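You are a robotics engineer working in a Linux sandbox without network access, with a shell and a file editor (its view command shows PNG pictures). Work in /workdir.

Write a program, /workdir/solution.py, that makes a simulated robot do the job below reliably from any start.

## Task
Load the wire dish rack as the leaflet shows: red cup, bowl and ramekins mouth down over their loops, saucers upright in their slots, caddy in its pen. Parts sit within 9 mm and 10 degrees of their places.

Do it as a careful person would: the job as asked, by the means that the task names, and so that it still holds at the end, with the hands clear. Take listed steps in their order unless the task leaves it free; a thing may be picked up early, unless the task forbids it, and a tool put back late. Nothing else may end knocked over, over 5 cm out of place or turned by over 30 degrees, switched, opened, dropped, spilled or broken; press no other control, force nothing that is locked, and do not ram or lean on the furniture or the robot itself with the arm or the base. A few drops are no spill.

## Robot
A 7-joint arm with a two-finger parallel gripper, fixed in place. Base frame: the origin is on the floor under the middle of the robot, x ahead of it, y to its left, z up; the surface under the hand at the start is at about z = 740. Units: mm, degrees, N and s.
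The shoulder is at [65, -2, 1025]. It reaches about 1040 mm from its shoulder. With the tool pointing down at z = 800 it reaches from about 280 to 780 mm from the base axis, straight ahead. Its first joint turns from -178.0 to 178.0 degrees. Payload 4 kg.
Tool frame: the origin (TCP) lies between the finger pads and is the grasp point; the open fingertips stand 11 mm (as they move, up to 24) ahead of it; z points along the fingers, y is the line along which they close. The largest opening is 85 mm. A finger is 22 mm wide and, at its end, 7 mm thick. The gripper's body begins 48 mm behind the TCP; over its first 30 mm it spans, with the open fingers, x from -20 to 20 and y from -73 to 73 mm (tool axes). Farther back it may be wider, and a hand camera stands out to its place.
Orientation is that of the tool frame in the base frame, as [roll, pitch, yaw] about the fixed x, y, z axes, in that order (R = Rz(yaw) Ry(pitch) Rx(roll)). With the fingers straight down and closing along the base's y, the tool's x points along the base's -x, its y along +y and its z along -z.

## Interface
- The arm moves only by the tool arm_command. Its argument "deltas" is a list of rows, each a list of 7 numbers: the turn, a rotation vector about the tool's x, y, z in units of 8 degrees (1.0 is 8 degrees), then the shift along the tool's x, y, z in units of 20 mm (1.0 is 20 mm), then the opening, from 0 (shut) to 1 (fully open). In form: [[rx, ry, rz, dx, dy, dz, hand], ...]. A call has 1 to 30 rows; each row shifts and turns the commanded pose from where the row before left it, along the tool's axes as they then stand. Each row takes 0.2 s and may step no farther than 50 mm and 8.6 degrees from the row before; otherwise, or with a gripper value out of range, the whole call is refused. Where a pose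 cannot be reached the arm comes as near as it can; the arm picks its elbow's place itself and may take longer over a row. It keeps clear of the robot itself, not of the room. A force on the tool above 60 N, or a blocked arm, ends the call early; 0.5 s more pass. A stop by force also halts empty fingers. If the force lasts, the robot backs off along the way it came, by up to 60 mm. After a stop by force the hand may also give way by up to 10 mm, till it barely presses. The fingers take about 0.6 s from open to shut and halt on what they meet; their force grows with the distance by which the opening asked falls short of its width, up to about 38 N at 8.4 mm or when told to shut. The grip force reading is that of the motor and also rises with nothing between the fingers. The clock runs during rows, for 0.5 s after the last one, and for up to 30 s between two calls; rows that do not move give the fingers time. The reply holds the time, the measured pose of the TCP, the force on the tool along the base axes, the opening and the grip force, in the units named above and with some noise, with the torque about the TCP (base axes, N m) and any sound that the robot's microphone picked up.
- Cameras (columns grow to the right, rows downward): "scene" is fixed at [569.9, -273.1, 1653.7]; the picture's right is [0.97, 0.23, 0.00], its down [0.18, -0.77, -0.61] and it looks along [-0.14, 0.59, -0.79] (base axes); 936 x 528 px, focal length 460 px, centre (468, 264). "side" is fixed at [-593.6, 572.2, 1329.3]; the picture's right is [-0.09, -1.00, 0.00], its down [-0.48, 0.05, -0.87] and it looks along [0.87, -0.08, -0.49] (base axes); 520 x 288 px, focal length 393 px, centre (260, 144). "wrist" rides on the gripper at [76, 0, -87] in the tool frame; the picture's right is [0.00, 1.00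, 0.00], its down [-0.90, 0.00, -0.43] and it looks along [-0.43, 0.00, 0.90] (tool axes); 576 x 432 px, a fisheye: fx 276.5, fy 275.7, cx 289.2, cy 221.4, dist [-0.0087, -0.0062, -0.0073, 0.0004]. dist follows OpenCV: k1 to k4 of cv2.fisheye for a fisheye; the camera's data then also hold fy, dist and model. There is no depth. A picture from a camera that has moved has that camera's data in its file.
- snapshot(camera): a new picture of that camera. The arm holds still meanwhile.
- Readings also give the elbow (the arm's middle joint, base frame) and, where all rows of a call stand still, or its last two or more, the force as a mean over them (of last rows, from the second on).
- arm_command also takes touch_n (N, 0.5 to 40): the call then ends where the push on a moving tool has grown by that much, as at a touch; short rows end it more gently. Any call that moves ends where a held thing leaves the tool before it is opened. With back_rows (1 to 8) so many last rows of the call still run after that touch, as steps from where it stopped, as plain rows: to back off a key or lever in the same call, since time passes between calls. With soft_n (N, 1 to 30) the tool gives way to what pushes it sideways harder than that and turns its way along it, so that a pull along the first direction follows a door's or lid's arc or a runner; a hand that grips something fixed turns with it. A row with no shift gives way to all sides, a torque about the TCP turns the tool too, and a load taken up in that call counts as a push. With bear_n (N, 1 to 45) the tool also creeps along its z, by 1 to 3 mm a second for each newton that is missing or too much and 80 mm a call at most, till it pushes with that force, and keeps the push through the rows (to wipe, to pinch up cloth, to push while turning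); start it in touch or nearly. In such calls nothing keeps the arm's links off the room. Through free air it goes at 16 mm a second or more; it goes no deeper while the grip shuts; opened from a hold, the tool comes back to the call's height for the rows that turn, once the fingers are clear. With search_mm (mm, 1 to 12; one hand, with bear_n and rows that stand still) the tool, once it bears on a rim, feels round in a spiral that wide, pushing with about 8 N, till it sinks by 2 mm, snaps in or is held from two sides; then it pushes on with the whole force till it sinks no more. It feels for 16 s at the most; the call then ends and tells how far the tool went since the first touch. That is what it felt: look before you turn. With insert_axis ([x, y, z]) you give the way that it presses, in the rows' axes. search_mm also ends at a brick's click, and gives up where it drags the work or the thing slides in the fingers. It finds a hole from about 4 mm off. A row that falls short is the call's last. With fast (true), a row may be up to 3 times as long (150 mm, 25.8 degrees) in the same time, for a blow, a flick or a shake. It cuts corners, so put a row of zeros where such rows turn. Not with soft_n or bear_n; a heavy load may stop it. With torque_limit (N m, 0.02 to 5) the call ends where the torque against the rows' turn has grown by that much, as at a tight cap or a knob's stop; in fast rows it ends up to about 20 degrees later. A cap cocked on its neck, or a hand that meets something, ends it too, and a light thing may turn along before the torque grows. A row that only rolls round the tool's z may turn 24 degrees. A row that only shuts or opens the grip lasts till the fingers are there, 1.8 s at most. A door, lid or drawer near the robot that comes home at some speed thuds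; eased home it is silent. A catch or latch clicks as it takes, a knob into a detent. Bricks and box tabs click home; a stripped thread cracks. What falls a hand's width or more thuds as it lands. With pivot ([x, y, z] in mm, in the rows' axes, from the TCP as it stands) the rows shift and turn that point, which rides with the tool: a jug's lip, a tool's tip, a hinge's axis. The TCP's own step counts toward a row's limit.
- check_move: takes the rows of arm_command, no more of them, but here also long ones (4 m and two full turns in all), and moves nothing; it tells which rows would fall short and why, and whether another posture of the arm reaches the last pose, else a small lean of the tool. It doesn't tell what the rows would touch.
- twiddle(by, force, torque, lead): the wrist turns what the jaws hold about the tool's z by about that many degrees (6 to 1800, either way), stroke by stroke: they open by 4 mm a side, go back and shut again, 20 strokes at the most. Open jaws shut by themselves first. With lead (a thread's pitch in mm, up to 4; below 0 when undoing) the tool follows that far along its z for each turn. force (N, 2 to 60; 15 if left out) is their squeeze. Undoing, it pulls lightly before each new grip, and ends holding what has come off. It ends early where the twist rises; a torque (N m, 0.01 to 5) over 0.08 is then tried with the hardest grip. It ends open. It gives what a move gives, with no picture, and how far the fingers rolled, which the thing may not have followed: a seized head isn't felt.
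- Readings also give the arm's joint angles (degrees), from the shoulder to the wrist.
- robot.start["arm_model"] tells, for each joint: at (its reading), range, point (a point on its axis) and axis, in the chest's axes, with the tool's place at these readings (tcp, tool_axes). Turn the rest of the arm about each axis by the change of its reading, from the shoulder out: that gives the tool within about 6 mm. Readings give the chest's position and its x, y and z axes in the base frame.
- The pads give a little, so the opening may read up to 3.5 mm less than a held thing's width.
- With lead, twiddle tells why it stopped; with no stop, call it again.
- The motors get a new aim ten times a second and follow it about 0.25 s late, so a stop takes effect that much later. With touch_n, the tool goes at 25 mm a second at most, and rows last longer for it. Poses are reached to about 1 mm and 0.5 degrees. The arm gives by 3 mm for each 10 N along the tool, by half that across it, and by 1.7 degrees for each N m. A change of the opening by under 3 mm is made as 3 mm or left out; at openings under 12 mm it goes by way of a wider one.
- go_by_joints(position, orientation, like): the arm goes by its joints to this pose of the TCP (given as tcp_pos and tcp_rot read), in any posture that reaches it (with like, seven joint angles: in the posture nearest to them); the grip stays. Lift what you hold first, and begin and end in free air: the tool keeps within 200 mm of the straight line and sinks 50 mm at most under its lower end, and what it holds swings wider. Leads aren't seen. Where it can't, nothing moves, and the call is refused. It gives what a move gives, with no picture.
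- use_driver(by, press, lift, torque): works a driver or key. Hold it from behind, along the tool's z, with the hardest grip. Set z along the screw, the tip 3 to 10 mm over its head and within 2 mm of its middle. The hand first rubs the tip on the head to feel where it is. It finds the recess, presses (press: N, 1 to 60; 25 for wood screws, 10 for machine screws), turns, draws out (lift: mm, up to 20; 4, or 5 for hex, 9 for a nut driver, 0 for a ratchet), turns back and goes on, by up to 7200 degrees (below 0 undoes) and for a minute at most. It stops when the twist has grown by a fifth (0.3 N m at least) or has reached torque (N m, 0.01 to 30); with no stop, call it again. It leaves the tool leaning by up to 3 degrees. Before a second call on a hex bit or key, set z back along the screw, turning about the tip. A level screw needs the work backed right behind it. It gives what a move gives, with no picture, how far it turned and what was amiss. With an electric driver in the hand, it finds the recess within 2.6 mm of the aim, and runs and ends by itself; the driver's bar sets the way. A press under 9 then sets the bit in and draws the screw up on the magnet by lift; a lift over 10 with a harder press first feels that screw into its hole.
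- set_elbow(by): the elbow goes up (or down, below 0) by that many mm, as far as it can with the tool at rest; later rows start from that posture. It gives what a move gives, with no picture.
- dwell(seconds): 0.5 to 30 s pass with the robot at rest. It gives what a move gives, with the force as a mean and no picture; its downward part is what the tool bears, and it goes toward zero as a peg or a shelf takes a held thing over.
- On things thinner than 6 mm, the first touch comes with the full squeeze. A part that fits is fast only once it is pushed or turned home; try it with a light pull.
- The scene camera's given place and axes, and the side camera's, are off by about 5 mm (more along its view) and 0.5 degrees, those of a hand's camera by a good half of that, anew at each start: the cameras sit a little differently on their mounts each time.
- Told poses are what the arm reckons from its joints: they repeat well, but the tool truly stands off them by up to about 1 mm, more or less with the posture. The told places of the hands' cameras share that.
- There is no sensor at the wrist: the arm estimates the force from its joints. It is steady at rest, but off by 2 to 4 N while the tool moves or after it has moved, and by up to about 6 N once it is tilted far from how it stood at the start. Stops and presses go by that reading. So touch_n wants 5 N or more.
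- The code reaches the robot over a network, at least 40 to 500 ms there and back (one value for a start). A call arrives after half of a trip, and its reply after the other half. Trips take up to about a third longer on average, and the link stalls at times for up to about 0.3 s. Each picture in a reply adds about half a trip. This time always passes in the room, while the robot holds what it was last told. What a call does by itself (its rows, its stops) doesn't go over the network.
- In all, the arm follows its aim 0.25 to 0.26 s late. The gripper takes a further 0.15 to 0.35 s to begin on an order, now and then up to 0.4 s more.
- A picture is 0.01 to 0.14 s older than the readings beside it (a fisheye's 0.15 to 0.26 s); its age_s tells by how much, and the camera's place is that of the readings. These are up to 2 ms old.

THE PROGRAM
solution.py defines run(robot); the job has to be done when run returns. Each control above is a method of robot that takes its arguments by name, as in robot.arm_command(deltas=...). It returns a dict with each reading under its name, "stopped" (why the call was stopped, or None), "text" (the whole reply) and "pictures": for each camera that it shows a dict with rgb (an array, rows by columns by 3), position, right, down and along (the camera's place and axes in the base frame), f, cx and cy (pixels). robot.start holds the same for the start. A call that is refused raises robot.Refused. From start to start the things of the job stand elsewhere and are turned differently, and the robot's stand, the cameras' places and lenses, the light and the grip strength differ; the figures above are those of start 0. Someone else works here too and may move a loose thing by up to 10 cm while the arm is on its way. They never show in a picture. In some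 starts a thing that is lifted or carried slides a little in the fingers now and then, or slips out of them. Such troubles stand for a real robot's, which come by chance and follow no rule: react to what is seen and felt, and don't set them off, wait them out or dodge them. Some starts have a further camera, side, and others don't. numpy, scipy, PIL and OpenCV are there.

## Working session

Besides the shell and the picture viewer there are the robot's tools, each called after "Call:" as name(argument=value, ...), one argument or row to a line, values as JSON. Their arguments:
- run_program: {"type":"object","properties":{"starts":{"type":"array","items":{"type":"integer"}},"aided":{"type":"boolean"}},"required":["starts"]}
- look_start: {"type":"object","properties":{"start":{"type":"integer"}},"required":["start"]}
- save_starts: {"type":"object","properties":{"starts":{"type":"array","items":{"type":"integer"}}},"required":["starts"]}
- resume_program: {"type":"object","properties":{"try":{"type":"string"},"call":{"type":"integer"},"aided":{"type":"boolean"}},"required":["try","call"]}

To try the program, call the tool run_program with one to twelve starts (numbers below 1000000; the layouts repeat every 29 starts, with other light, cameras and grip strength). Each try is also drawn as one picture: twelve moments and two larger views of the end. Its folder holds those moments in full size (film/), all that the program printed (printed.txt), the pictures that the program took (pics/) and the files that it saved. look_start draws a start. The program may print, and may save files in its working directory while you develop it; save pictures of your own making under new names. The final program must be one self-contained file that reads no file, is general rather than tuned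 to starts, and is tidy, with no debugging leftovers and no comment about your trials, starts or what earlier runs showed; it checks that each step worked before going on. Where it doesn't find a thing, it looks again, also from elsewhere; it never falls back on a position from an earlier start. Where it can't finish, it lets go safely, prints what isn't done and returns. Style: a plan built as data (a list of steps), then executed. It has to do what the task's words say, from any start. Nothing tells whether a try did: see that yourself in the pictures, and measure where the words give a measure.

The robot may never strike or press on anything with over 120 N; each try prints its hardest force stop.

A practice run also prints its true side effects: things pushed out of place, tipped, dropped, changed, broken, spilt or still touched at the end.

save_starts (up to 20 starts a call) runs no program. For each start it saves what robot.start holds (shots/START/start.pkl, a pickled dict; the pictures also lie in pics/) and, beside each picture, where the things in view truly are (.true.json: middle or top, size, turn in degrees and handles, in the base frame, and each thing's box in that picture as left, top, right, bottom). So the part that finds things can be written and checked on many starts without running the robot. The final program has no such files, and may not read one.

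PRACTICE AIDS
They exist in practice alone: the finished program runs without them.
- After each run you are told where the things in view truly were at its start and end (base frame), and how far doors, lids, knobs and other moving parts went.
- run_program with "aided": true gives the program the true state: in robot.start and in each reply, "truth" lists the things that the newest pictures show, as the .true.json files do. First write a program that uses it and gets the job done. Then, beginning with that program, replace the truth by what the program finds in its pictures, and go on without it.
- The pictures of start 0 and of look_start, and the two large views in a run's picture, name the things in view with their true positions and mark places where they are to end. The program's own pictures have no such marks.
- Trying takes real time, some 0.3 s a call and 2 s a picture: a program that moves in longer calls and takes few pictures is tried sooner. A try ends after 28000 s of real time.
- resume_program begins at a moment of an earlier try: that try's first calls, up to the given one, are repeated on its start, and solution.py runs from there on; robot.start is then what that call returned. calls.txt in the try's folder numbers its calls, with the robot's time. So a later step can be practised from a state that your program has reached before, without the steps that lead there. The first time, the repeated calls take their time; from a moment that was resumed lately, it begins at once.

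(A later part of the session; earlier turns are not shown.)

```bash
cd /workdir && cat devlib.py t1.py dev/ex3.py dev/ex4.py summ.py; python summ.py | head -70
```

```text
import glob, json, pickle, sys, os
from PIL import Image
exec(''.join(open(f).read() for f in sorted(glob.glob('/workdir/src/*.py'))))
np.set_printoptions(precision=2,suppress=True,linewidth=160)
CAM=pose(Rotation.from_matrix(np.array([[0,1,0],[-0.9026,0,-0.4304],[-0.4304,0,0.9026]]).T).as_matrix(),[76,0,-87])
def loadpic(path):
    c=json.load(open(path.replace('.png','.json')))
    for k in ('position','right','down','along'): c[k]=np.array(c[k],float)
    c['rgb']=np.array(Image.open(path).convert('RGB')); return c
def wview(path,cam,opening=85):
    c=loadpic(path); T=pose(np.array([c['right'],c['down'],c['along']]).T,c['position'])@inverse(CAM)
    b=hand_balls(opening); b[:,:3]=apply(T,b[:,:3])
    v=View(c,cam,b ); v.tool=T; return v
def draw(v,things,S=2,mask=True,crop=None):
    im=v.raw.copy()
    if mask: im[v.open<.5]=im[v.open<.5]*[1,1,0]+[0,0,90]
    im=cv2.resize(im,None,fx=S,fy=S,interpolation=cv2.INTER_CUBIC)
    for shape,T in things:
        P,N=shape.contour(apply(inverse(T),v.eye[None])[0])
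        for u in v.project(apply(T,P)):
            if abs(u).max()<5000: cv2.circle(im,(int((u[0]+.5)*S),int((u[1]+.5)*S)),1,(0,255,0),-1)
    if crop: im=im[crop[1]*S:crop[3]*S,crop[0]*S:crop[2]*S]
    return im
def grid(ims,cols,out='v/a.png'):
    h=max(i.shape[0] for i in ims); w=max(i.shape[1] for i in ims)
    W=np.zeros((h*((len(ims)+cols-1)//cols),w*cols,3),np.uint8)
    for k,i in enumerate(ims): W[k//cols*h:k//cols*h+i.shape[0],k%cols*w:k%cols*w+i.shape[1]]=i
    Image.fromarray(W).save(out)
KINDS={'wire dish rack':RACK,'red cup':CUP,'red bowl':BOWL,'red ramekin':RAMEKIN,'red saucer':SAUCER,'spoon caddy':CADDY}
class FakeRobot:
    def __init__(self,start): self.start=start
def survey_data(n):
    start,log=pickle.load(open(f'/workdir/runs/006_start{n}/log.pkl','rb'))
    arm=Arm(FakeRobot(start)); V={'start':[arm.view(k,p) for k,p in start['pictures'].items()],'over':[],'rack':[]}
    for tag,cam,pic,T,op,q,tr in log:
        arm.T,arm.q,arm.opening=T,q,op; V[tag].append(arm.view(cam,pic))
    truth=[Thing(KINDS[t['name']],shift(*t['centre'][:2],740)@turn(Z,t['yaw'])) for t in start['truth'] if t['name'] in KINDS]
    return arm,V,truth
from devlib import *
import time
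rng=np.random.default_rng(0)
def parts(views,rack,spots):
    known=[]; sup=[]
    for shape in (BOWL,CUP,SAUCER,SAUCER,RAMEKIN,RAMEKIN,CADDY):
        f=find_part(shape,['up'],[v.without(known+([rack] if shape is CADDY else [])) for v in views],spots)
        if f is not None: known.append(Thing(shape,f.T)); sup.append(f.support)
    return known,sup
for n in map(int,sys.argv[1:]):
    arm,V,truth=survey_data(n); t=time.time(); print('==',n,end=' ')
    table=find_table(V['start']+V['over']); W=V['over'][:5]; allv=W+V['rack']; c=arm.cameras['wrist']
    spots=apply(table,lattice(TABLE_HALF+10,8)).reshape(-1,3); out=[]
    for k in range(7):
        c.slack=6
        if k: c.mount=good@nudge(np.eye(4),rng.normal(size=6)*[4,4,8,.008,.008,.008],np.eye(4))
        rack=Thing(RACK_RIM,find_rack(W,table)); known,sup=parts(W,rack,spots)
        calibrate(known,allv,(14,10,7,5)); calibrate(known+[rack],allv,(10,8,6,4,3)); rack=Thing(RACK,turn_rack(rack.T,allv)); calibrate(known+[rack],allv,(4,3,2,2))
        if k==0:
            good=c.mount.copy(); c.slack=1; known,sup=parts(allv,rack,spots)
            print(np.round(sup,2),max(min(np.linalg.norm(k.T[:3,3]-x.T[:3,3]) for x in truth if x.shape is k.shape) for k in known).round(1),end=' ')
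        else: out.append((len(known),float(np.linalg.norm((c.mount-good)[:3,3]).round(1))))
    print(out)

import pickle, time
np.set_printoptions(precision=1,suppress=True,linewidth=170)
def across(height, slant, back, side=1):
    s,c=math.sin(math.radians(slant)),math.cos(math.radians(slant))
    z=np.array([-s,0,-c]); x=side*np.array([-c,0,s])
    return pose(np.array([x,np.cross(z,x),z]).T,np.array([0,0,height])-back*z)
def pinch(r,h,slope,back,side=1,off=0):
    s,c=math.sin(math.radians(slope)),math.cos(math.radians(slope))
    z=np.array([-c,0,-s]); x=side*Y
    return pose(np.array([x,np.cross(z,x),z]).T,np.array([r,0,h])-back*z+off*np.array([-s,0,c]))
def rest(shape,how):
    if how=='up': R=np.eye(4)
    elif how=='down': R=turn(Y,180)
    else:
        (r0,h0),(r1,h1)=shape.profile[1],shape.profile[-2]
        R=turn(Y,math.degrees(math.atan2(r1-r0,h1-h0))-90)
    P=apply(R,shape.hull)
    return shift(-(P[:,0].max()+P[:,0].min())/2,0,-P[:,2].min())@R
def raised(T,h): return shift(0,0,h)@T
def desc(T): return f'{T[:3,3]} axis {T[:3,2]*100}'
def run(robot):
    arm=Arm(robot); pl=Planner(arm.chain); log=[]
    kinds={'wire dish rack':RACK,'red cup':CUP,'red bowl':BOWL,'red ramekin':RAMEKIN,'red saucer':SAUCER,'spoon caddy':CADDY,'rack leaflet':Block((-210,-97,0),(210,97,265))}
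    things=[Thing(kinds[t['name']],shift(*t['centre'][:2],740)@turn(Z,t['yaw'])) for t in robot.start['truth']]
    things.append(Thing(Block((600,400,740),(950,600,860)),np.eye(4)))
    def get(shape,k=0): return [t for t in things if t.shape is shape][k]
    def look(tag,shape=None,cam='wrist'):
        r=robot.snapshot(camera=cam); v=arm.view(cam,r['pictures'][cam])
        log.append((tag,cam,r['pictures'][cam],arm.T,arm.opening))
        pickle.dump(log,open('log.pkl','wb'))
        if shape: print('   truth',tag,[(t['centre'],t['tilt']) for t in r['truth'] if t['name'].endswith(shape.name)])
        return v
    def st(tag,res=None): print(tag,res,'w',arm.opening,'F',arm.force,'q',np.degrees(arm.q),'p',arm.T[:3,3])
    def mv(tag,*poses,**kw):
        q=arm.q[None]; last=arm.T
        for g in poses:
            for T in between(last,g,25,10): q,_=arm.chain.solve(q,T,2)
            last=g
        st(tag,arm.move(*poses,**kw)); print('      q-pred',np.degrees(arm.q-q[0]),'err',(arm.T[:3,3]-last[:3,3]))
    def inhand(part,G,tag):
        v=look(tag,part.shape); T0=arm.T@inverse(G)
        T,s,vis=fit(part.shape,T0,[v],[8,3,8,.08,.3,.08],about=arm.T,reaches=(15,10,6,4,3,2,2))
        d=inverse(arm.T)@T; d0=inverse(G)
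        print('   inhand',tag,'sup',round(s,2),round(vis,2),'mid shift',(apply(d,np.array([[0,0,part.shape.height/2]]))-apply(d0,np.array([[0,0,part.shape.height/2]])))[0],'turn',np.degrees(np.cross(d0[:3,2],d[:3,2])),'world',desc(T))
        return inverse(T)@arm.T
    def refit(part,tag,lying=False):
        v=look(tag,part.shape); T,s,vis=fit(part.shape,part.T,[v],[15,15,1,0,0,.3 if lying else 0])
        print('   refit',tag,round(s,2),round(vis,2),T[:3,3]-part.T[:3,3],angle(T[:3,2],part.T[:3,2])); part.T=T
    spins=np.array([turn(Z,a) for a in range(0,360,10)])
    def pick(part,Gs,opening,sites=None):
        others=[t for t in things if t is not part]
        base=pose(None,part.T[:3,3]); loc=inverse(base)@part.T
        S=base@spins if sites is None else base[None]
        t=time.time()
        ch=pl.choose([Option([loc@G@shift(0,0,-80),loc@G,raised(loc@G,60)],opening,S,np.zeros(len(S)),tag=G) for G in Gs],others,arm.q,hand_balls(85),[part])
        print('plan pick',time.time()-t,ch.cost,len(ch.route)); G=ch.option.tag
        part.T=ch.site@loc
        arm.fingers(opening); arm.travel(ch.route); st('at pre'); print('      q-like',np.degrees(arm.q-ch.route[-1]))
        refit(part,'pre',sites is not None)
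        mv('pre',part.T@G@shift(0,0,-30)); mv('in',part.T@G,touch_n=12)
        return shut(part)
    def shut(part):
        refit(part,'open',abs(part.T[2,2])<.7)
        st('shut',arm.fingers(0)); G=inverse(part.T)@arm.T
        G=inhand(part,G,'shut')
        mv('lift',raised(arm.T,60),mm=15)
        return inhand(part,G,'lift')
    gx,gy=np.meshgrid(np.arange(330,800,40),np.arange(-550,450,40))
    def put(part,G,G0,how,opening,nxt,nopen,inplace=True):
        others=[t for t in things if t is not part]; O=rest(part.shape,how)
        P=np.c_[gx.ravel(),gy.ravel(),np.full(gx.size,740)]
        P=P[gaps(np.c_[P,np.zeros(len(P))]+[0,0,20,0],others,200)>part.shape.radius+55]
        S=np.array([shift(*p)@s for p in P for s in spins[::2]])
        c=np.linalg.norm(S[:,:2,3]-arm.T[:2,3],axis=1)/250
        A=O@G0; N=O@nxt
        path=[raised(A,40),A]+([N] if inplace else [A@shift(0,0,-60),N@shift(0,0,-80),N])+[raised(N,60)]
        t=time.time()
        ch=pl.choose([Option(path,max(opening,nopen),S,c,np.c_[apply(O,part.shape.hull),np.full(len(part.shape.hull),20)])],others,arm.q,np.vstack([hand_balls(arm.opening),load_balls(part.shape,G)]))
        print('plan put',time.time()-t,ch.cost,len(ch.route),ch.site[:3,3],heading(ch.site[:3,0]))
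        arm.travel(ch.route); st('above'); print('      q-like',np.degrees(arm.q-ch.route[-1]))
        G=inhand(part,G,'above'); look('above',cam='scene')
        goal=ch.site@O; now=arm.T@inverse(G)
        T=swing(now[:3,2],goal[:3,2])@now; T[:3,3]=goal[:3,3]
        mv('near',raised(T@G,8),mm=15); mv('down',raised(T@G,-.5),mm=3,touch_n=8)
        G=inhand(part,G,'down'); part.T=goal
        st('open',arm.fingers(arm.opening+6,opening))
        refit(part,'released',how=='side'); robot.dwell(seconds=2); refit(part,'later',how=='side')
        if not inplace:
            mv('back',arm.T@shift(0,0,-60)); robot.dwell(seconds=2); refit(part,'away',how=='side'); look('away',cam='scene')
            return pick(part,[nxt],nopen,sites=1 if how=='side' else None)
        mv('swing',part.T@nxt,opening=nopen); look('swung',cam='scene')
        return shut(part)
    def flip(part,As,op,B,C,op2,inplace=True):
        G=pick(part,As,op)
        G0=min(As,key=lambda A:np.linalg.norm(rotvec(A,G)))
        G=put(part,G,G0,'side',op,B,op2,inplace)
        G=put(part,G,B,'down',op2,C,op2)
        mv('set',raised(arm.T,-52),mm=15); mv('set',raised(arm.T,-8),mm=3,touch_n=8); part.T=arm.T@inverse(G)
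        st('open',arm.fingers(op2)); mv('up',raised(arm.T,70))
    try:
        s=get(SAUCER,0); base=pose(None,s.T[:3,3])
        T=pose(turn(Y,-48)[:3,:3]@np.diag([1,-1,-1.]),(-35,0,62)); T=pose(across(0,48,0,-1)[:3,:3],(95,0,32))
        ch=pl.choose([Option([raised(T,60),T],85,base@spins,np.zeros(36))],things,arm.q,hand_balls(85))
        arm.travel(ch.route); mv('low',ch.site@T); look('saucer low'); mv('up',raised(arm.T,60))
    except Exception as e: print('saucer look',repr(e))
    flip(get(RAMEKIN,0),[across(27,48,6)],76,across(16,138,6),across(6,180,0),76)
    flip(get(CUP),[across(124,45,3)],85,across(22,135,3),across(10,180,0),85)
    flip(get(BOWL),[pinch(61.5,88,62,0,s) for s in (1,-1)],28,across(12,128,8),across(-2,180,0),85,False)


import pickle
DOWN = turn(X, 180)
def run(robot):
    arm=Arm(robot); pl=Planner(arm.chain); log=[]
    def look(tag,cam='wrist'):
        r=robot.snapshot(camera=cam)
        log.append((tag,cam,r['pictures'][cam],arm.T,arm.opening,arm.q,r['truth']))
    def go(T):
        q,miss=arm.chain.postures(T[None],np.zeros(1))
        print(np.degrees(q).round(),miss,arm.chain.room(q))
        arm.travel(pl.split(arm.q,q[0]))
    arm.move(shift(0,0,1110-arm.T[2,3])@arm.T)
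    hs=[-55,-22,11,44,77]
    if heading(arm.T[:3,3])>11: hs=hs[::-1]
    for h in hs:
        go(turn(Z,h)@shift(520,0,1120)@turn(Z,90)@DOWN); look('over')
    look('over','scene')
    r=[t for t in robot.start['truth'] if t['name']=='wire dish rack'][0]
    h=heading(r['centre'])
    go(shift(*r['centre'][:2],1110)@turn(Z,h+90)@DOWN)
    for a in (90,0,-90):
        go(shift(*r['centre'][:2],880 if a!=0 else 960)@turn(Z,h+a)@DOWN); look('rack')
    pickle.dump((dict(robot.start),log),open('log.pkl','wb'))
import pickle, json, numpy as np, glob
for s in range(29):
    d=pickle.load(open(f'shots/{s}/start.pkl','rb'))
    t=json.load(open(f'shots/{s}/pics/000_scene.true.json'))['things']
    print(s, 'tcp',d['tcp_pos'],d['tcp_rot'], 'sh',d['arm_model']['point'][1],d['chest position'], list(d['pictures']), np.round(d['pictures']['scene']['position']), d['pictures']['scene']['f'], d['pictures']['scene']['rgb'].shape)
    print('    ', ' | '.join(f"{x['name'].split()[-1]} {[int(v) for v in x['centre']]} {[int(v) for v in x['size']]} {x['yaw']:.0f}" for x in t))
0 tcp [245.2, 446.7, 990.5] [180.0, 0.0, 180.0] sh [64.9, -2.2, 0.0] [0.3, 0.1, 1024.7] ['scene', 'wrist', 'side'] [ 570. -273. 1654.] 459.6 (528, 936, 3)
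     rack [370, 303, 782] [368, 258, 84] -51 | cup [257, 609, 813] [72, 71, 146] -1 | bowl [186, 787, 785] [128, 125, 89] -56 | ramekin [160, 491, 761] [58, 57, 42] -167 | saucer [546, 39, 753] [114, 114, 26] 83 | ramekin [50, 544, 761] [58, 57, 42] -117 | saucer [662, 175, 753] [114, 114, 26] -103 | caddy [-29, 628, 789] [56, 100, 98] -127
1 tcp [343.2, -305.9, 1064.3] [180.0, 0.0, 180.0] sh [56.1, -3.7, 0.0] [-0.1, 0.2, 1024.6] ['scene', 'wrist', 'side'] [  68.  418. 1752.] 560.5 (528, 936, 3)
     rack [470, -186, 782] [368, 258, 84] -102 | cup [530, 136, 813] [72, 71, 146] 127 | bowl [560, 338, 785] [128, 125, 89] -45 | ramekin [403, 103, 761] [58, 57, 42] 176 | saucer [337, -514, 753] [114, 114, 26] -30 | ramekin [352, 201, 761] [58, 57, 42] 175 | saucer [579, -497, 753] [114, 114, 26] 96 | caddy [362, 332, 789] [56, 100, 98] 158
2 tcp [155.6, -403.9, 1027.1] [-180.0, 0.0, 180.0] sh [54.8, -1.3, 0.0] [0.0, 0.1, 1024.9] ['scene', 'wrist', 'side'] [ -67.  682. 1441.] 620.2 (528, 936, 3)
     rack [403, -205, 782] [368, 258, 84] -88 | cup [554, 156, 813] [72, 71, 146] -34 | bowl [545, 312, 785] [128, 125, 89] -58 | ramekin [312, 49, 761] [58, 57, 42] -147 | saucer [286, -501, 753] [114, 114, 26] 60 | ramekin [335, 198, 761] [58, 57, 42] 173 | saucer [502, -515, 753] [114, 114, 26] 138 | caddy [275, 320, 789] [56, 100, 98] 126
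3 tcp [436.5, -144.7, 1052.6] [179.9, 0.0, 179.8] sh [60.1, -5.4, 0.0] [-0.3, -0.0, 1024.9] ['scene', 'wrist', 'side'] [  20.  445. 1664.] 567.6 (528, 936, 3)
     rack [463, -201, 782] [368, 258, 84] -103 | cup [745, 131, 813] [72, 71, 146] 6 | bowl [636, 309, 785] [128, 125, 89] 117 | ramekin [368, 75, 761] [58, 57, 42] -167 | saucer [378, -528, 753] [114, 114, 26] 96 | ramekin [350, 180, 761] [58, 57, 42] 174 | saucer [569, -501, 753] [114, 114, 26] -66 | caddy [364, 328, 789] [56, 100, 98] -154 | leaflet [761, -175, 873] [420, 193, 265] -94
4 tcp [489.4, -236.5, 1023.7] [180.0, 0.1, -180.0] sh [59.3, -5.3, 0.0] [-0.1, -0.2, 1024.6] ['scene', 'wrist', 'side'] [ -63.  681. 1605.] 641.2 (528, 936, 3)
     rack [413, -86, 782] [368, 258, 84] 89 | cup [596, 275, 813] [72, 71, 146] -59 | bowl [613, 466, 785] [128, 125, 89] -1 | ramekin [344, 242, 761] [58, 57, 42] -154 | saucer [326, -379, 753] [114, 114, 26] 45 | ramekin [355, 334, 761] [58, 57, 42] -177 | saucer [507, -381, 753] [114, 114, 26] 137 | caddy [362, 419, 789] [56, 100, 98] -98 | leaflet [675, -40, 873] [420, 193, 265] -88
5 tcp [544.5, -10.7, 988.6] [180.0, 0.0, 180.0] sh [57.0, -4.5, 0.0] [0.1, 0.0, 1024.9] ['scene', 'wrist', 'side'] [-211. -814. 1423.] 722.6 (528, 936, 3)
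     rack [466, -267, 782] [368, 258, 84] -95 | cup [622, 87, 813] [72, 71, 146] 51 | bowl [719, 255, 785] [128, 125, 89] -95 | ramekin [393, -16, 761] [58, 57, 42] 176 | saucer [378, -574, 753] [114, 114, 26] -174 | ramekin [420, 110, 761] [58, 57, 42] 156 | saucer [557, -591, 753] [114, 114, 26] -59 | caddy [420, 231, 789] [56, 100, 98] -7 | leaflet [792, -190, 873] [420, 193, 265] -91
6 tcp [528.1, -131.9, 1009.7] [180.0, 0.2, -179.9] sh [60.8, -5.3, 0.0] [-0.2, 0.0, 1024.8] ['scene', 'wrist', 'side'] [-509.  479. 1451.] 644.6 (528, 936, 3)
     rack [472, 287, 782] [368, 258, 84] -39 | cup [374, 582, 813] [72, 71, 146] -41 | bowl [272, 810, 785] [128, 125, 89] 49 | ramekin [220, 400, 761] [58, 57, 42] -142 | saucer [620, -30, 753] [114, 114, 26] 87 | ramekin [154, 500, 761] [58, 57, 42] -124 | saucer [717, 114, 753] [114, 114, 26] -42 | caddy [19, 523, 789] [56, 100, 98] -4
7 tcp [514.1, -64.4, 1039.3] [-180.0, 0.0, 179.9] sh [61.3, -5.2, 0.0] [0.0, 0.1, 1024.6] ['scene', 'wrist', 'side'] [-587.  792. 1711.] 725.3 (528, 936, 3)
     rack [447, 312, 782] [368, 258, 84] -55 | cup [310, 670, 813] [72, 71, 146] -131 | bowl [392, 764, 785] [128, 125, 89] -46 | ramekin [204, 472, 761] [58, 57, 42] -137 | saucer [624, 53, 753] [114, 114, 26] -57 | ramekin [169, 560, 761] [58, 57, 42] -135 | saucer [745, 185, 753] [114, 114, 26] -58 | caddy [67, 656, 789] [56, 100, 98] -174
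8 tcp [167.3, 450.2, 1031.0] [179.9, 0.0, -180.0] sh [65.2, -1.5, 0.0] [-0.1, -0.0, 1024.7] ['scene', 'wrist', 'side'] [-375.  576. 1653.] 628.9 (528, 936, 3)
     rack [439, 242, 782] [368, 258, 84] -40 | cup [173, 602, 813] [72, 71, 146] -112 | bowl [242, 846, 785] [128, 125, 89] 50 | ramekin [195, 378, 761] [58, 57, 42] -135 | saucer [601, -12, 753] [114, 114, 26] -156 | ramekin [124, 502, 761] [58, 57, 42] -121 | saucer [734, 115, 753] [114, 114, 26] 150 | caddy [-8, 555, 789] [56, 100, 98] 109
9 tcp [540.2, -62.0, 1022.0] [-180.0, 0.1, -180.0] sh [61.7, -5.1, 0.0] [0.1, 0.0, 1024.8] ['scene', 'wrist', 'side'] [ 999. -375. 1467.] 494.1 (528, 936, 3)
     rack [576, 244, 782] [368, 258, 84] -48 | cup [213, 411, 813] [72, 71, 146] 70 | bowl [375, 614, 785] [128, 125, 89] 51 | ramekin [363, 419, 761] [58, 57, 42] -143 | saucer [742, -46, 753] [114, 114, 26] -81 | ramekin [278, 493, 761] [58, 57, 42] -144 | saucer [887, 64, 753] [114, 114, 26] 4 | caddy [176, 568, 789] [56, 100, 98] -67
10 tcp [471.6, -42.0, 1021.2] [-180.0, 0.1, 180.0] sh [63.9, -3.7, 0.0] [-0.2, 0.1, 1024.8] ['scene', 'wrist', 'side'] [  64. -766. 1501.] 620.0 (528, 936, 3)
     rack [470, -145, 782] [368, 258, 84] -90 | cup [595, 94, 813] [72, 71, 146] -175 | bowl [604, 259, 785] [128, 125, 89] 57 | ramekin [405, 117, 761] [58, 57, 42] 161 | saucer [344, -425, 753] [114, 114, 26] -87 | ramekin [354, 206, 761] [58, 57, 42] -159 | saucer [601, -446, 753] [114, 114, 26] 25 | caddy [351, 336, 789] [56, 100, 98] -74 | leaflet [784, -124, 873] [420, 193, 265] -79
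11 tcp [497.9, 66.6, 1024.1] [180.0, 0.0, 179.9] sh [57.3, -4.6, 0.0] [0.1, -0.2, 1024.8] ['scene', 'wrist', 'side'] [ 106. -935. 1892.] 622.7 (528, 936, 3)
     rack [422, -154, 782] [368, 258, 84] -94 | cup [477, 166, 813] [72, 71, 146] 86 | bowl [709, 268, 785] [128, 125, 89] -134 | ramekin [362, 112, 761] [58, 57, 42] 177 | saucer [406, -485, 753] [114, 114, 26] -121 | ramekin [371, 240, 761] [58, 57, 42] 148 | saucer [579, -481, 753] [114, 114, 26] -166 | caddy [334, 355, 789] [56, 100, 98] -151 | leaflet [816, -123, 873] [420, 193, 265] -89
12 tcp [464.9, -65.8, 1039.2] [-180.0, 0.0, 180.0] sh [61.5, -5.1, 0.0] [-0.1, 0.1, 1024.9] ['scene', 'wrist', 'side'] [ -18. -519. 1706.] 497.0 (528, 936, 3)
     rack [452, -181, 782] [368, 258, 84] -89 | cup [652, 106, 813] [72, 71, 146] 81 | bowl [630, 280, 785] [128, 125, 89] -162 | ramekin [425, 89, 761] [58, 57, 42] -158 | saucer [367, -468, 753] [114, 114, 26] 99 | ramekin [370, 221, 761] [58, 57, 42] -165 | saucer [537, -498, 753] [114, 114, 26] -2 | caddy [420, 329, 789] [56, 100, 98] -162 | leaflet [803, -204, 873] [420, 193, 265] -91
13 tcp [432.2, -156.4, 1073.3] [-180.0, 0.0, 179.9] sh [59.8, -5.4, 0.0] [-0.1, -0.1, 1024.8] ['scene', 'wrist', 'side'] [ -52. -864. 1464.] 600.4 (528, 936, 3)
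     rack [422, -184, 782] [368, 258, 84] -99 | cup [544, 121, 813] [72, 71, 146] -78 | bowl [691, 307, 785] [128, 125, 89] 2 | ramekin [416, 99, 761] [58, 57, 42] 178 | saucer [363, -514, 753] [114, 114, 26] 25 | ramekin [343, 201, 761] [58, 57, 42] 170 | saucer [560, -528, 753] [114, 114, 26] -127 | caddy [444, 322, 789] [56, 100, 98] -91 | leaflet [747, -117, 873] [420, 193, 265] -99
14 tcp [225.2, -400.4, 1035.6] [180.0, 0.0, 179.9] sh [55.0, -2.1, 0.0] [0.1, 0.2, 1024.5] ['scene', 'wrist', 'side'] [  18.  677. 1925.] 692.8 (528, 936, 3)
     rack [422, -175, 782] [368, 258, 84] -88 | cup [299, 97, 813] [72, 71, 146] 169 | bowl [566, 246, 785] [128, 125, 89] -44 | ramekin [421, 73, 761] [58, 57, 42] -172 | saucer [371, -536, 753] [114, 114, 26] -90 | ramekin [390, 188, 761] [58, 57, 42] 174 | saucer [600, -523, 753] [114, 114, 26] -104 | caddy [391, 321, 789] [56, 100, 98] 43
15 tcp [336.2, 337.3, 1071.7] [180.0, 0.0, 180.0] sh [64.1, -3.4, 0.0] [0.1, 0.2, 1024.8] ['scene', 'wrist', 'side'] [ 416. -548. 1506.] 556.1 (528, 936, 3)
     rack [475, 226, 782] [368, 258, 84] -48 | cup [341, 464, 813] [72, 71, 146] -171 | bowl [189, 666, 785] [128, 125, 89] -35 | ramekin [266, 379, 761] [58, 57, 42] -128 | saucer [618, -42, 753] [114, 114, 26] -166 | ramekin [170, 470, 761] [58, 57, 42] -150 | saucer [753, 96, 753] [114, 114, 26] -169 | caddy [35, 567, 789] [56, 100, 98] -135 | leaflet [642, 445, 873] [420, 193, 265] -44
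16 tcp [484.9, -320.7, 1022.3] [-179.9, 0.1, 180.0] sh [57.7, -4.9, 0.0] [0.1, -0.0, 1024.8] ['scene', 'wrist', 'side'] [ -67. -796. 1531.] 521.9 (528, 936, 3)
     rack [436, -237, 782] [368, 258, 84] -90 | cup [627, 49, 813] [72, 71, 146] -7 | bowl [617, 239, 785] [128, 125, 89] -8 | ramekin [384, 12, 761] [58, 57, 42] -157 | saucer [374, -569, 753] [114, 114, 26] -143 | ramekin [369, 113, 761] [58, 57, 42] 162 | saucer [558, -583, 753] [114, 114, 26] 1 | caddy [434, 282, 789] [56, 100, 98] 160 | leaflet [719, -276, 873] [420, 193, 265] -94
17 tcp [446.0, 111.8, 1034.7] [-180.0, 0.0, 179.9] sh [57.6, -4.8, 0.0] [-0.1, 0.1, 1024.9] ['scene', 'wrist', 'side'] [ -185. -1022.  1588.] 725.3 (528, 936, 3)
     rack [476, -163, 782] [368, 258, 84] -92 | cup [519, 95, 813] [72, 71, 146] 28 | bowl [597, 288, 785] [128, 125, 89] -157 | ramekin [384, 142, 761] [58, 57, 42] 157 | saucer [399, -482, 753] [114, 114, 26] -8 | ramekin [367, 259, 761] [58, 57, 42] -142 | saucer [599, -461, 753] [114, 114, 26] -82 | caddy [399, 379, 789] [56, 100, 98] 33
18 tcp [333.7, -409.0, 986.8] [-180.0, 0.0, -180.0] sh [55.6, -3.0, 0.0] [0.0, -0.2, 1024.7] ['scene', 'wrist', 'side'] [-326. 1098. 2110.] 725.3 (528, 936, 3)
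     rack [480, -104, 782] [368, 258, 84] -88 | cup [611, 301, 813] [72, 71, 146] 122 | bowl [521, 458, 785] [128, 125, 89] 78 | ramekin [417, 197, 761] [58, 57, 42] -159 | saucer [384, -421, 753] [114, 114, 26] 17 | ramekin [423, 312, 761] [58, 57, 42] 177 | saucer [580, -422, 753] [114, 114, 26] -78 | caddy [322, 418, 789] [56, 100, 98] -82
19 tcp [263.7, -381.6, 1019.4] [180.0, 0.0, 179.9] sh [55.3, -2.5, 0.0] [0.1, 0.0, 1024.9] ['scene', 'wrist', 'side'] [  76.  710. 1407.] 623.8 (528, 936, 3)
     rack [455, -138, 782] [368, 258, 84] -85 | cup [705, 145, 813] [72, 71, 146] -74 | bowl [576, 326, 785] [128, 125, 89] 28 | ramekin [388, 143, 761] [58, 57, 42] -170 | saucer [362, -464, 753] [114, 114, 26] 84 | ramekin [383, 230, 761] [58, 57, 42] -179 | saucer [553, -443, 753] [114, 114, 26] -93 | caddy [379, 337, 789] [56, 100, 98] -37
20 tcp [454.4, -72.7, 1054.9] [180.0, 0.0, 179.8] sh [60.9, -5.3, 0.0] [0.0, 0.1, 1024.9] ['scene', 'wrist', 'side'] [ 104. -721. 1544.] 476.6 (528, 936, 3)
     rack [437, -89, 782] [368, 258, 84] -82 | cup [563, 182, 813] [72, 71, 146] 22 | bowl [490, 354, 785] [128, 125, 89] 110 | ramekin [313, 170, 761] [58, 57, 42] 169 | saucer [346, -422, 753] [114, 114, 26] -60 | ramekin [314, 292, 761] [58, 57, 42] 179 | saucer [521, -431, 753] [114, 114, 26] 111 | caddy [336, 409, 789] [56, 100, 98] -35 | leaflet [713, -209, 873] [420, 193, 265] -90
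21 tcp [458.0, -38.9, 1036.7] [180.0, 0.0, -180.0] sh [64.5, 2.9, 0.0] [-0.2, -0.0, 1024.8] ['scene', 'wrist', 'side'] [-153.  667. 1921.] 725.3 (528, 936, 3)
     rack [394, -101, 782] [368, 258, 84] -100 | cup [449, 205, 813] [72, 71, 146] 54 | bowl [614, 323, 785] [128, 125, 89] -48 | ramekin [337, 185, 761] [58, 57, 42] 168 | saucer [371, -421, 753] [114, 114, 26] -145 | ramekin [295, 269, 761] [58, 57, 42] 173 | saucer [559, -426, 753] [114, 114, 26] -74 | caddy [371, 375, 789] [56, 100, 98] 110 | leaflet [747, -27, 873] [420, 193, 265] -93
22 tcp [269.8, 347.5, 1010.9] [-180.0, 0.0, -180.0] sh [64.6, -2.8, 0.0] [0.0, -0.1, 1024.8] ['scene', 'wrist', 'side'] [ 542. -524. 1449.] 530.1 (528, 936, 3)
     rack [378, 267, 782] [368, 258, 84] 134 | cup [263, 637, 813] [72, 71, 146] -97 | bowl [235, 820, 785] [128, 125, 89] 126 | ramekin [188, 416, 761] [58, 57, 42] -145 | saucer [580, 6, 753] [114, 114, 26] -108 | ramekin [119, 547, 761] [58, 57, 42] -146 | saucer [657, 167, 753] [114, 114, 26] -48 | caddy [-10, 541, 789] [56, 100, 98] -44
23 tcp [508.8, -191.0, 1042.0] [180.0, 0.0, 180.0] sh [59.8, -5.4, 0.0] [0.0, -0.2, 1024.7] ['scene', 'wrist', 'side'] [ 208.  759. 1400.] 613.0 (528, 936, 3)
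     rack [438, -165, 782] [368, 258, 84] -5 | cup [721, 134, 813] [72, 71, 146] -136 | bowl [645, 300, 785] [128, 125, 89] -99 | ramekin [367, 139, 761] [58, 57, 42] -145 | saucer [347, -437, 753] [114, 114, 26] -142 | ramekin [363, 265, 761] [58, 57, 42] -173 | saucer [569, -483, 753] [114, 114, 26] -3 | caddy [416, 372, 789] [56, 100, 98] 5 | leaflet [810, -204, 873] [420, 193, 265] -91
24 tcp [208.4, -468.8, 1007.7] [180.0, 0.0, -180.0] sh [55.4, -2.7, 0.0] [-0.1, -0.1, 1024.8] ['scene', 'wrist', 'side'] [  58.  614. 1477.] 528.1 (528, 936, 3)
     rack [438, -227, 782] [368, 258, 84] -176 | cup [579, 27, 813] [72, 71, 146] 20 | bowl [628, 187, 785] [128, 125, 89] 55 | ramekin [348, 98, 761] [58, 57, 42] 153 | saucer [356, -474, 753] [114, 114, 26] -6 | ramekin [424, 199, 761] [58, 57, 42] 178 | saucer [523, -544, 753] [114, 114, 26] 119 | caddy [325, 335, 789] [56, 100, 98] -45
25 tcp [340.8, -339.8, 1078.6] [179.9, -0.1, 179.9] sh [56.7, -4.3, 0.0] [-0.0, -0.2, 1025.0] ['scene', 'wrist', 'side'] [ 156.  648. 1564.] 503.2 (528, 936, 3)
     rack [451, -104, 782] [368, 258, 84] -85 | cup [526, 223, 813] [72, 71, 146] -58 | bowl [525, 389, 785] [128, 125, 89] -83 | ramekin [396, 200, 761] [58, 57, 42] -167 | saucer [403, -386, 753] [114, 114, 26] 12 | ramekin [378, 300, 761] [58, 57, 42] -176 | saucer [583, -429, 753] [114, 114, 26] 111 | caddy [359, 402, 789] [56, 100, 98] -98
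26 tcp [207.1, -410.5, 1025.0] [-180.0, 0.0, 180.0] sh [54.9, -1.8, 0.0] [0.0, -0.0, 1024.9] ['scene', 'wrist', 'side'] [  297. -1088.  1756.] 662.7 (528, 936, 3)
     rack [401, -144, 782] [368, 258, 84] 86 | cup [469, 243, 813] [72, 71, 146] 168 | bowl [487, 401, 785] [128, 125, 89] -106 | ramekin [362, 124, 761] [58, 57, 42] -171 | saucer [310, -426, 753] [114, 114, 26] 176 | ramekin [338, 240, 761] [58, 57, 42] 149 | saucer [521, -452, 753] [114, 114, 26] -24 | caddy [330, 358, 789] [56, 100, 98] -42
27 tcp [399.9, 192.5, 1056.1] [179.9, 0.0, 180.0] sh [60.1, -5.4, 0.0] [-0.1, 0.1, 1024.7] ['scene', 'wrist', 'side'] [-377.  396. 1446.] 604.5 (528, 936, 3)
     rack [546, 275, 782] [368, 258, 84] -40 | cup [418, 575, 813] [72, 71, 146] 144 | bowl [202, 665, 785] [128, 125, 89] -65 | ramekin [308, 400, 761] [58, 57, 42] -154 | saucer [730, 11, 753] [114, 114, 26] 147 | ramekin [241, 452, 761] [58, 57, 42] -143 | saucer [835, 151, 753] [114, 114, 26] 114 | caddy [84, 513, 789] [56, 100, 98] -91
28 tcp [252.8, -384.0, 1065.1] [180.0, 0.0, -180.0] sh [55.2, -2.4, 0.0] [0.0, 0.1, 1024.9] ['scene', 'wrist', 'side'] [  73. 1053. 1657.] 725.3 (528, 936, 3)
     rack [469, -168, 782] [368, 258, 84] -90 | cup [529, 74, 813] [72, 71, 146] -86 | bowl [687, 300, 785] [128, 125, 89] 131 | ramekin [417, 149, 761] [58, 57, 42] -164 | saucer [317, -459, 753] [114, 114, 26] -83 | ramekin [391, 237, 761] [58, 57, 42] -155 | saucer [507, -464, 753] [114, 114, 26] 33 | caddy [415, 355, 789] [56, 100, 98] 138
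```

View /workdir/start0/pics/000_scene.png

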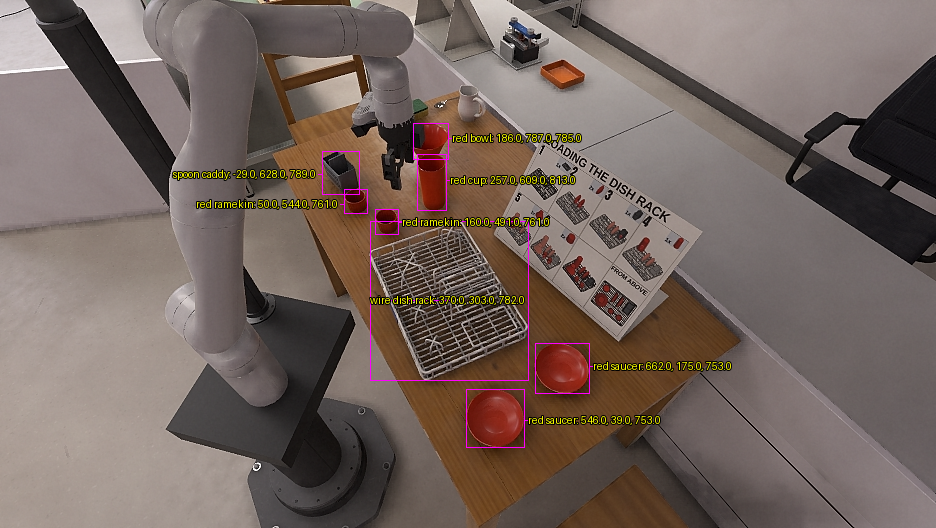

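```bash
cd /workdir && grep -v "q-pred\|q-like" runs/005_start12/printed.txt | cut -c1-230 | head -90; cat runs/005_start12/calls.txt | head -30
```

```text
low None w 85.1 F [-0.9 -0.5  1.6] q [-87.5  68.    0.7  62.2 -42.4  80.4 -43.1] p [ 284.4 -516.3  771.8]
up None w 85.1 F [-0.4  0.5  2.2] q [-87.3  62.2   1.1  62.8 -42.   84.1 -46.6] p [ 284.3 -516.4  831.3]
plan pick 0.05014228820800781 1.2054787982378543 4
at pre None w 75.9 F [0.9 0.2 2.6] q [  44.9   55.2    3.2   82.8   26.2   82.8 -153.2] p [433.8 152.6 823.9]
   truth pre [([425.0, 89.0, 761.0], 0), ([370.0, 221.0, 761.0], 0)]
   refit pre 0.99 1.0 [-1.2  0.8  3.5] 0.00011459665254114654
pre None w 75.9 F [0.1 2.7 1.7] q [  43.2   55.8    4.4   89.7   27.7   75.  -154.7] p [427.7 115.4 795.3]
in None w 75.9 F [0.1 3.2 1.2] q [  41.3   57.     4.    92.8   29.2   70.9 -156.2] p [423.7  94.6 774.5]
   truth open [([425.0, 89.0, 761.0], 0), ([370.0, 221.0, 761.0], 0)]
   refit open 1.0 0.96 [0.5 0.5 1.6] 0.00011459665254114654
shut None w 57.3 F [0.1 3.1 1. ] q [  41.3   56.9    4.    92.9   29.2   70.8 -156.2] p [423.6  94.4 774.7]
   truth shut [([423.0, 89.0, 761.0], 0), ([370.0, 221.0, 761.0], 0)]
   inhand shut sup 1.0 0.67 mid shift [0.5 1.7 0.4] turn [0.1 1.1 0.1] world [422.6  89.5 745.2] axis [ -0.1   2.  100. ]
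lift None w 57.3 F [ 0.3  1.4 -0.2] q [  41.6   50.1    4.6   93.1   28.4   76.4 -152.6] p [424.3  95.1 835. ]
   truth lift [([423.0, 89.0, 821.0], 0), ([370.0, 221.0, 761.0], 0)]
   inhand lift sup 1.0 0.68 mid shift [-0.2  0.1  0.8] turn [0.1 0.3 0.1] world [423.1  89.7 804.7] axis [ -0.2   2.5 100. ]
plan put 0.07703804969787598 1.2987960405519081 4 [490.  90. 740.] 79.99999999991999
above None w 57.3 F [ 0.6 -0.6  2.8] q [-15.   40.7  -0.7 113.9 -56.7  45.  -37.5] p [488.6  80.9 812.3]
   truth above [([491.0, 94.0, 805.0], 85), ([370.0, 221.0, 761.0], 0)]
   inhand above sup 0.9 0.68 mid shift [ 0.7 -0.1 -0.3] turn [0.  0.5 0. ] world [493.6 109.3 803.5] axis [-18.3 -97.5  12.8]
near None w 57.3 F [-0.9 -1.1  2.2] q [-17.8  46.1  -3.1 113.9 -60.4  43.  -30.2] p [488.4  82.1 781. ]
down None w 57.3 F [-1.1 -2.   5.2] q [-17.8  47.1  -3.4 113.7 -61.1  42.4 -29.4] p [489.5  82.5 774. ]
   truth down [([492.0, 95.0, 767.0], 87), ([370.0, 221.0, 761.0], 0)]
   inhand down sup 0.59 0.68 mid shift [-0.5  0.2  0.6] turn [0.1 1.1 0.1] world [494.3 111.9 765.7] axis [-17.6 -97.8  11.2]
open None w 75.9 F [-0.8 -1.9  2.2] q [-18.   47.5  -3.3 113.4 -60.8  42.8 -29.6] p [489.2  82.2 772.5]
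   truth released [([491.0, 95.0, 767.0], 85), ([370.0, 221.0, 761.0], 0)]
   refit released 0.56 0.95 [ 3.5 -0.3  1. ] 5.012485995961908
   truth later [([491.0, 95.0, 767.0], 85), ([370.0, 221.0, 761.0], 0)]
   refit later 0.57 0.95 [ 0.7 -0.   0. ] 1.1847186261987848
swing None w 75.9 F [-0.2  0.8  2.3] q [  55.7   75.7   49.    69.9   -7.7   83.4 -124. ] p [494.9  99.5 772.3]
   truth open [([491.0, 95.0, 767.0], 85), ([370.0, 221.0, 761.0], 0)]
   refit open 1.0 1.0 [-3.3  6.7  2.3] 6.402437265067024
shut None w 56.8 F [-0.4  0.3  2.2] q [  55.6   75.8   48.9   69.8   -7.8   83.5 -124. ] p [495.2  99.9 771.8]
   truth shut [([492.0, 95.0, 767.0], 85), ([370.0, 221.0, 761.0], 0)]
   inhand shut sup 1.0 0.71 mid shift [ 0.4 -1.2 -0.7] turn [-1.7 -0.2  1.5] world [496.7 117.1 769.4] axis [-20.8 -97.4   8.8]
lift None w 56.8 F [-1.1  0.5  0.3] q [  56.3   70.3   50.8   70.5   -4.8   87.3 -121.4] p [495.1 100.  831.7]
   truth lift [([492.0, 95.0, 827.0], 85), ([370.0, 221.0, 761.0], 0)]
   inhand lift sup 1.0 0.71 mid shift [-0.2 -0.2  0. ] turn [ 0.  -0.4 -0.1] world [496.8 117.3 829.2] axis [-20.5 -97.5   8.6]
plan put 0.0847163200378418 0.8014338158498698 4 [490. 170. 740.] 99.9999999999
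above None w 55.9 F [-0.1  0.3  0.2] q [ -5.1  47.2  -0.3 102.2 -50.7  56.5 -36.4] p [490.7 166.  810.6]
   truth above [([489.0, 170.0, 805.0], 178), ([370.0, 221.0, 761.0], 0)]
   inhand above sup 0.98 0.69 mid shift [ 1.8 -0.5  0.3] turn [-1.3  0.8  1.2] world [488.7 165.7 826.4] axis [  4.2   0.2 -99.9]
near None w 54.7 F [-0.2 -1.1  1.8] q [ -4.4  52.3  -0.5 100.4 -51.3  55.  -35.9] p [491.5 170.6 774.5]
down stopped in row 3: the force on the tool changed by as much as was asked; the commanded pose now lies on the row's line, as far along as the tool got w 54.7 F [-0.7 -0.9  2.4] q [ -4.4  52.5  -0.3  99.7 -50.9  55.8 -36.7] p [4
   truth down [([490.0, 174.0, 761.0], 179), ([370.0, 221.0, 761.0], 0)]
   inhand down sup 0.95 0.76 mid shift [ 4.6 -0.4  5.3] turn [ 0.1  0.3 -0. ] world [490.7 170.  783.4] axis [  -0.2   -0.5 -100. ]
open None w 76.4 F [-0.5 -0.6  1.4] q [ -4.4  52.5  -0.3  99.8 -50.9  55.8 -36.7] p [491.7 170.1 774.4]
   truth released []
   refit released 1.0 1.0 [ 0.6 -0.1  1.2] 0.00011459665254114654
   truth later []
   refit later 1.0 1.0 [-0. -0.  0.] 0.00011459665254114654
swing None w 76.4 F [-0.5 -0.2  0.9] q [ 38.1  42.9  25.6 103.8 -27.8  39.2 -76.7] p [490.  169.8 776.9]
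   truth open []
   refit open 1.0 1.0 [-0.8  1.4  3.4] 0.00011459665254114654
shut None w 54.1 F [-0.4 -0.6  1. ] q [ 38.2  42.9  25.6 103.8 -27.8  39.3 -76.7] p [489.5 169.8 777.2]
   truth shut [([489.0, 174.0, 761.0], 180), ([370.0, 221.0, 761.0], 0)]
   inhand shut sup 1.0 0.58 mid shift [ 0.9  1.  -1.3] turn [-0.3 -2.9  0. ] world [489.2 169.2 787.9] axis [ -1.3   4.8 -99.9]
lift None w 54.1 F [0.3 0.  0.3] q [ 40.7  37.1  29.4 101.1 -23.5  48.  -80.4] p [490.3 169.9 836.9]
   truth lift [([489.0, 174.0, 821.0], 180), ([370.0, 221.0, 761.0], 0)]
   inhand lift sup 1.0 0.56 mid shift [0.3 0.3 0.3] turn [ 0.1 -1.   0. ] world [489.9 168.6 847.3] axis [ -2.    6.3 -99.8]
set None w 54.1 F [ 1.  -0.2  1. ] q [ 38.6  42.3  26.2 103.2 -27.   40.8 -77.6] p [490.  170.  784.7]
set None w 54.1 F [0.6 0.4 3.7] q [ 38.3  43.1  25.7 103.4 -27.5  39.8 -77.2] p [490.2 170.6 777.3]
open None w 75.9 F [0.6 0.2 2.3] q [ 38.2  43.1  25.7 103.3 -27.5  39.8 -77.1] p [490.5 169.6 777.3]
up None w 75.9 F [ 0.2 -1.3  0.3] q [ 41.1  36.1  29.8 100.6 -22.7  49.3 -81.1] p [489.7 170.3 847. ]
plan pick 0.033647775650024414 0.4047721777071549 2
at pre None w 85.1 F [-1.2 -0.1  1.2] q [  35.6   52.4   -1.6   64.    44.6   82.3 -119.7] p [631.3 160.7 923.1]
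   truth pre [([652.0, 106.0, 813.0], 0)]
   refit pre 1.0 1.0 [-0.9  1.5  2.9] 0.00011459029153797541
pre None w 85.1 F [ 0.4 -0.2  3. ] q [  33.2   53.3   -0.6   69.    46.    75.4 -121.7] p [642.7 130.1 889.7]
in None w 85.1 F [-1.3  1.6  2.8] q [  31.5   54.8    0.3   70.1   46.5   72.7 -122. ] p [650.2 108.8 869. ]
   truth open [([652.0, 106.0, 813.0], 0)]
   refit open 1.0 0.76 [ 0.3 -0.3  1.5] 0.00011459029153797541
shut None w 70.4 F [-1.6  1.7  2.5] q [  31.5   54.7    0.3   70.1   46.5   72.7 -122. ] p [650.2 109.3 869.4]
   truth shut [([652.0, 106.0, 813.0], 0)]
   inhand shut sup 0.98 0.73 mid shift [-1.4 -0.1 -2.5] turn [ 0.7 -2.8  0.7] world [650.4 113.6 745.4] axis [ 0.2 -5.2 99.9]
lift None w 70.4 F [-0.1  1.5 -0.6] q [  31.5   50.1    0.3   67.6   45.1   77.6 -116.7] p [650.  109.2 929.3]
   truth lift [([652.0, 106.0, 873.0], 0)]
   inhand lift sup 0.98 0.73 mid shift [-0.5 -0.8 -0.1] turn [ 0.6 -0.2  0.7] world [651.7 115.  805. ] axis [-1.1 -6.2 99.8]
Traceback (most recent call last):
  File "solution.py", line 824, in run
    flip(get(CUP),[across(124,45,3)],85,across(22,135,3),across(10,180,0),85)
    ~~~~^^^^^^^^^^^^^^^^^^^^^^^^^^^^^^^^^^^^^^^^^^^^^^^^^^^^^^^^^^^^^^^^^^^^^
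  File "solution.py", line 813, in flip
    G=put(part,G,G0,'side',op,B,op2,inplace)
  File "solution.py", line 796, in put
    print('plan put',time.time()-t,ch.cost,len(ch.route),ch.site[:3,3],heading(ch.site[:3,0]))
1 6.5 s go_by_joints
2 7.7 s arm_command
3 7.8 s snapshot
4 8.8 s arm_command
5 10.2 s arm_command
6 11.6 s go_by_joints
7 15.2 s go_by_joints
8 18.9 s go_by_joints
9 20.5 s go_by_joints
10 20.8 s snapshot
11 22.0 s arm_command
12 23.8 s arm_command
13 23.9 s snapshot
14 25.8 s arm_command
15 25.9 s snapshot
16 27.4 s arm_command
17 27.4 s snapshot
18 28.7 s go_by_joints
19 32.0 s go_by_joints
20 35.2 s go_by_joints
21 36.6 s go_by_joints
22 36.7 s snapshot
23 36.9 s snapshot
24 38.1 s arm_command
25 39.3 s arm_command
26 39.4 s snapshot
27 41.4 s arm_command
28 41.5 s snapshot
29 44.2 s dwell
30 44.2 s snapshot
```

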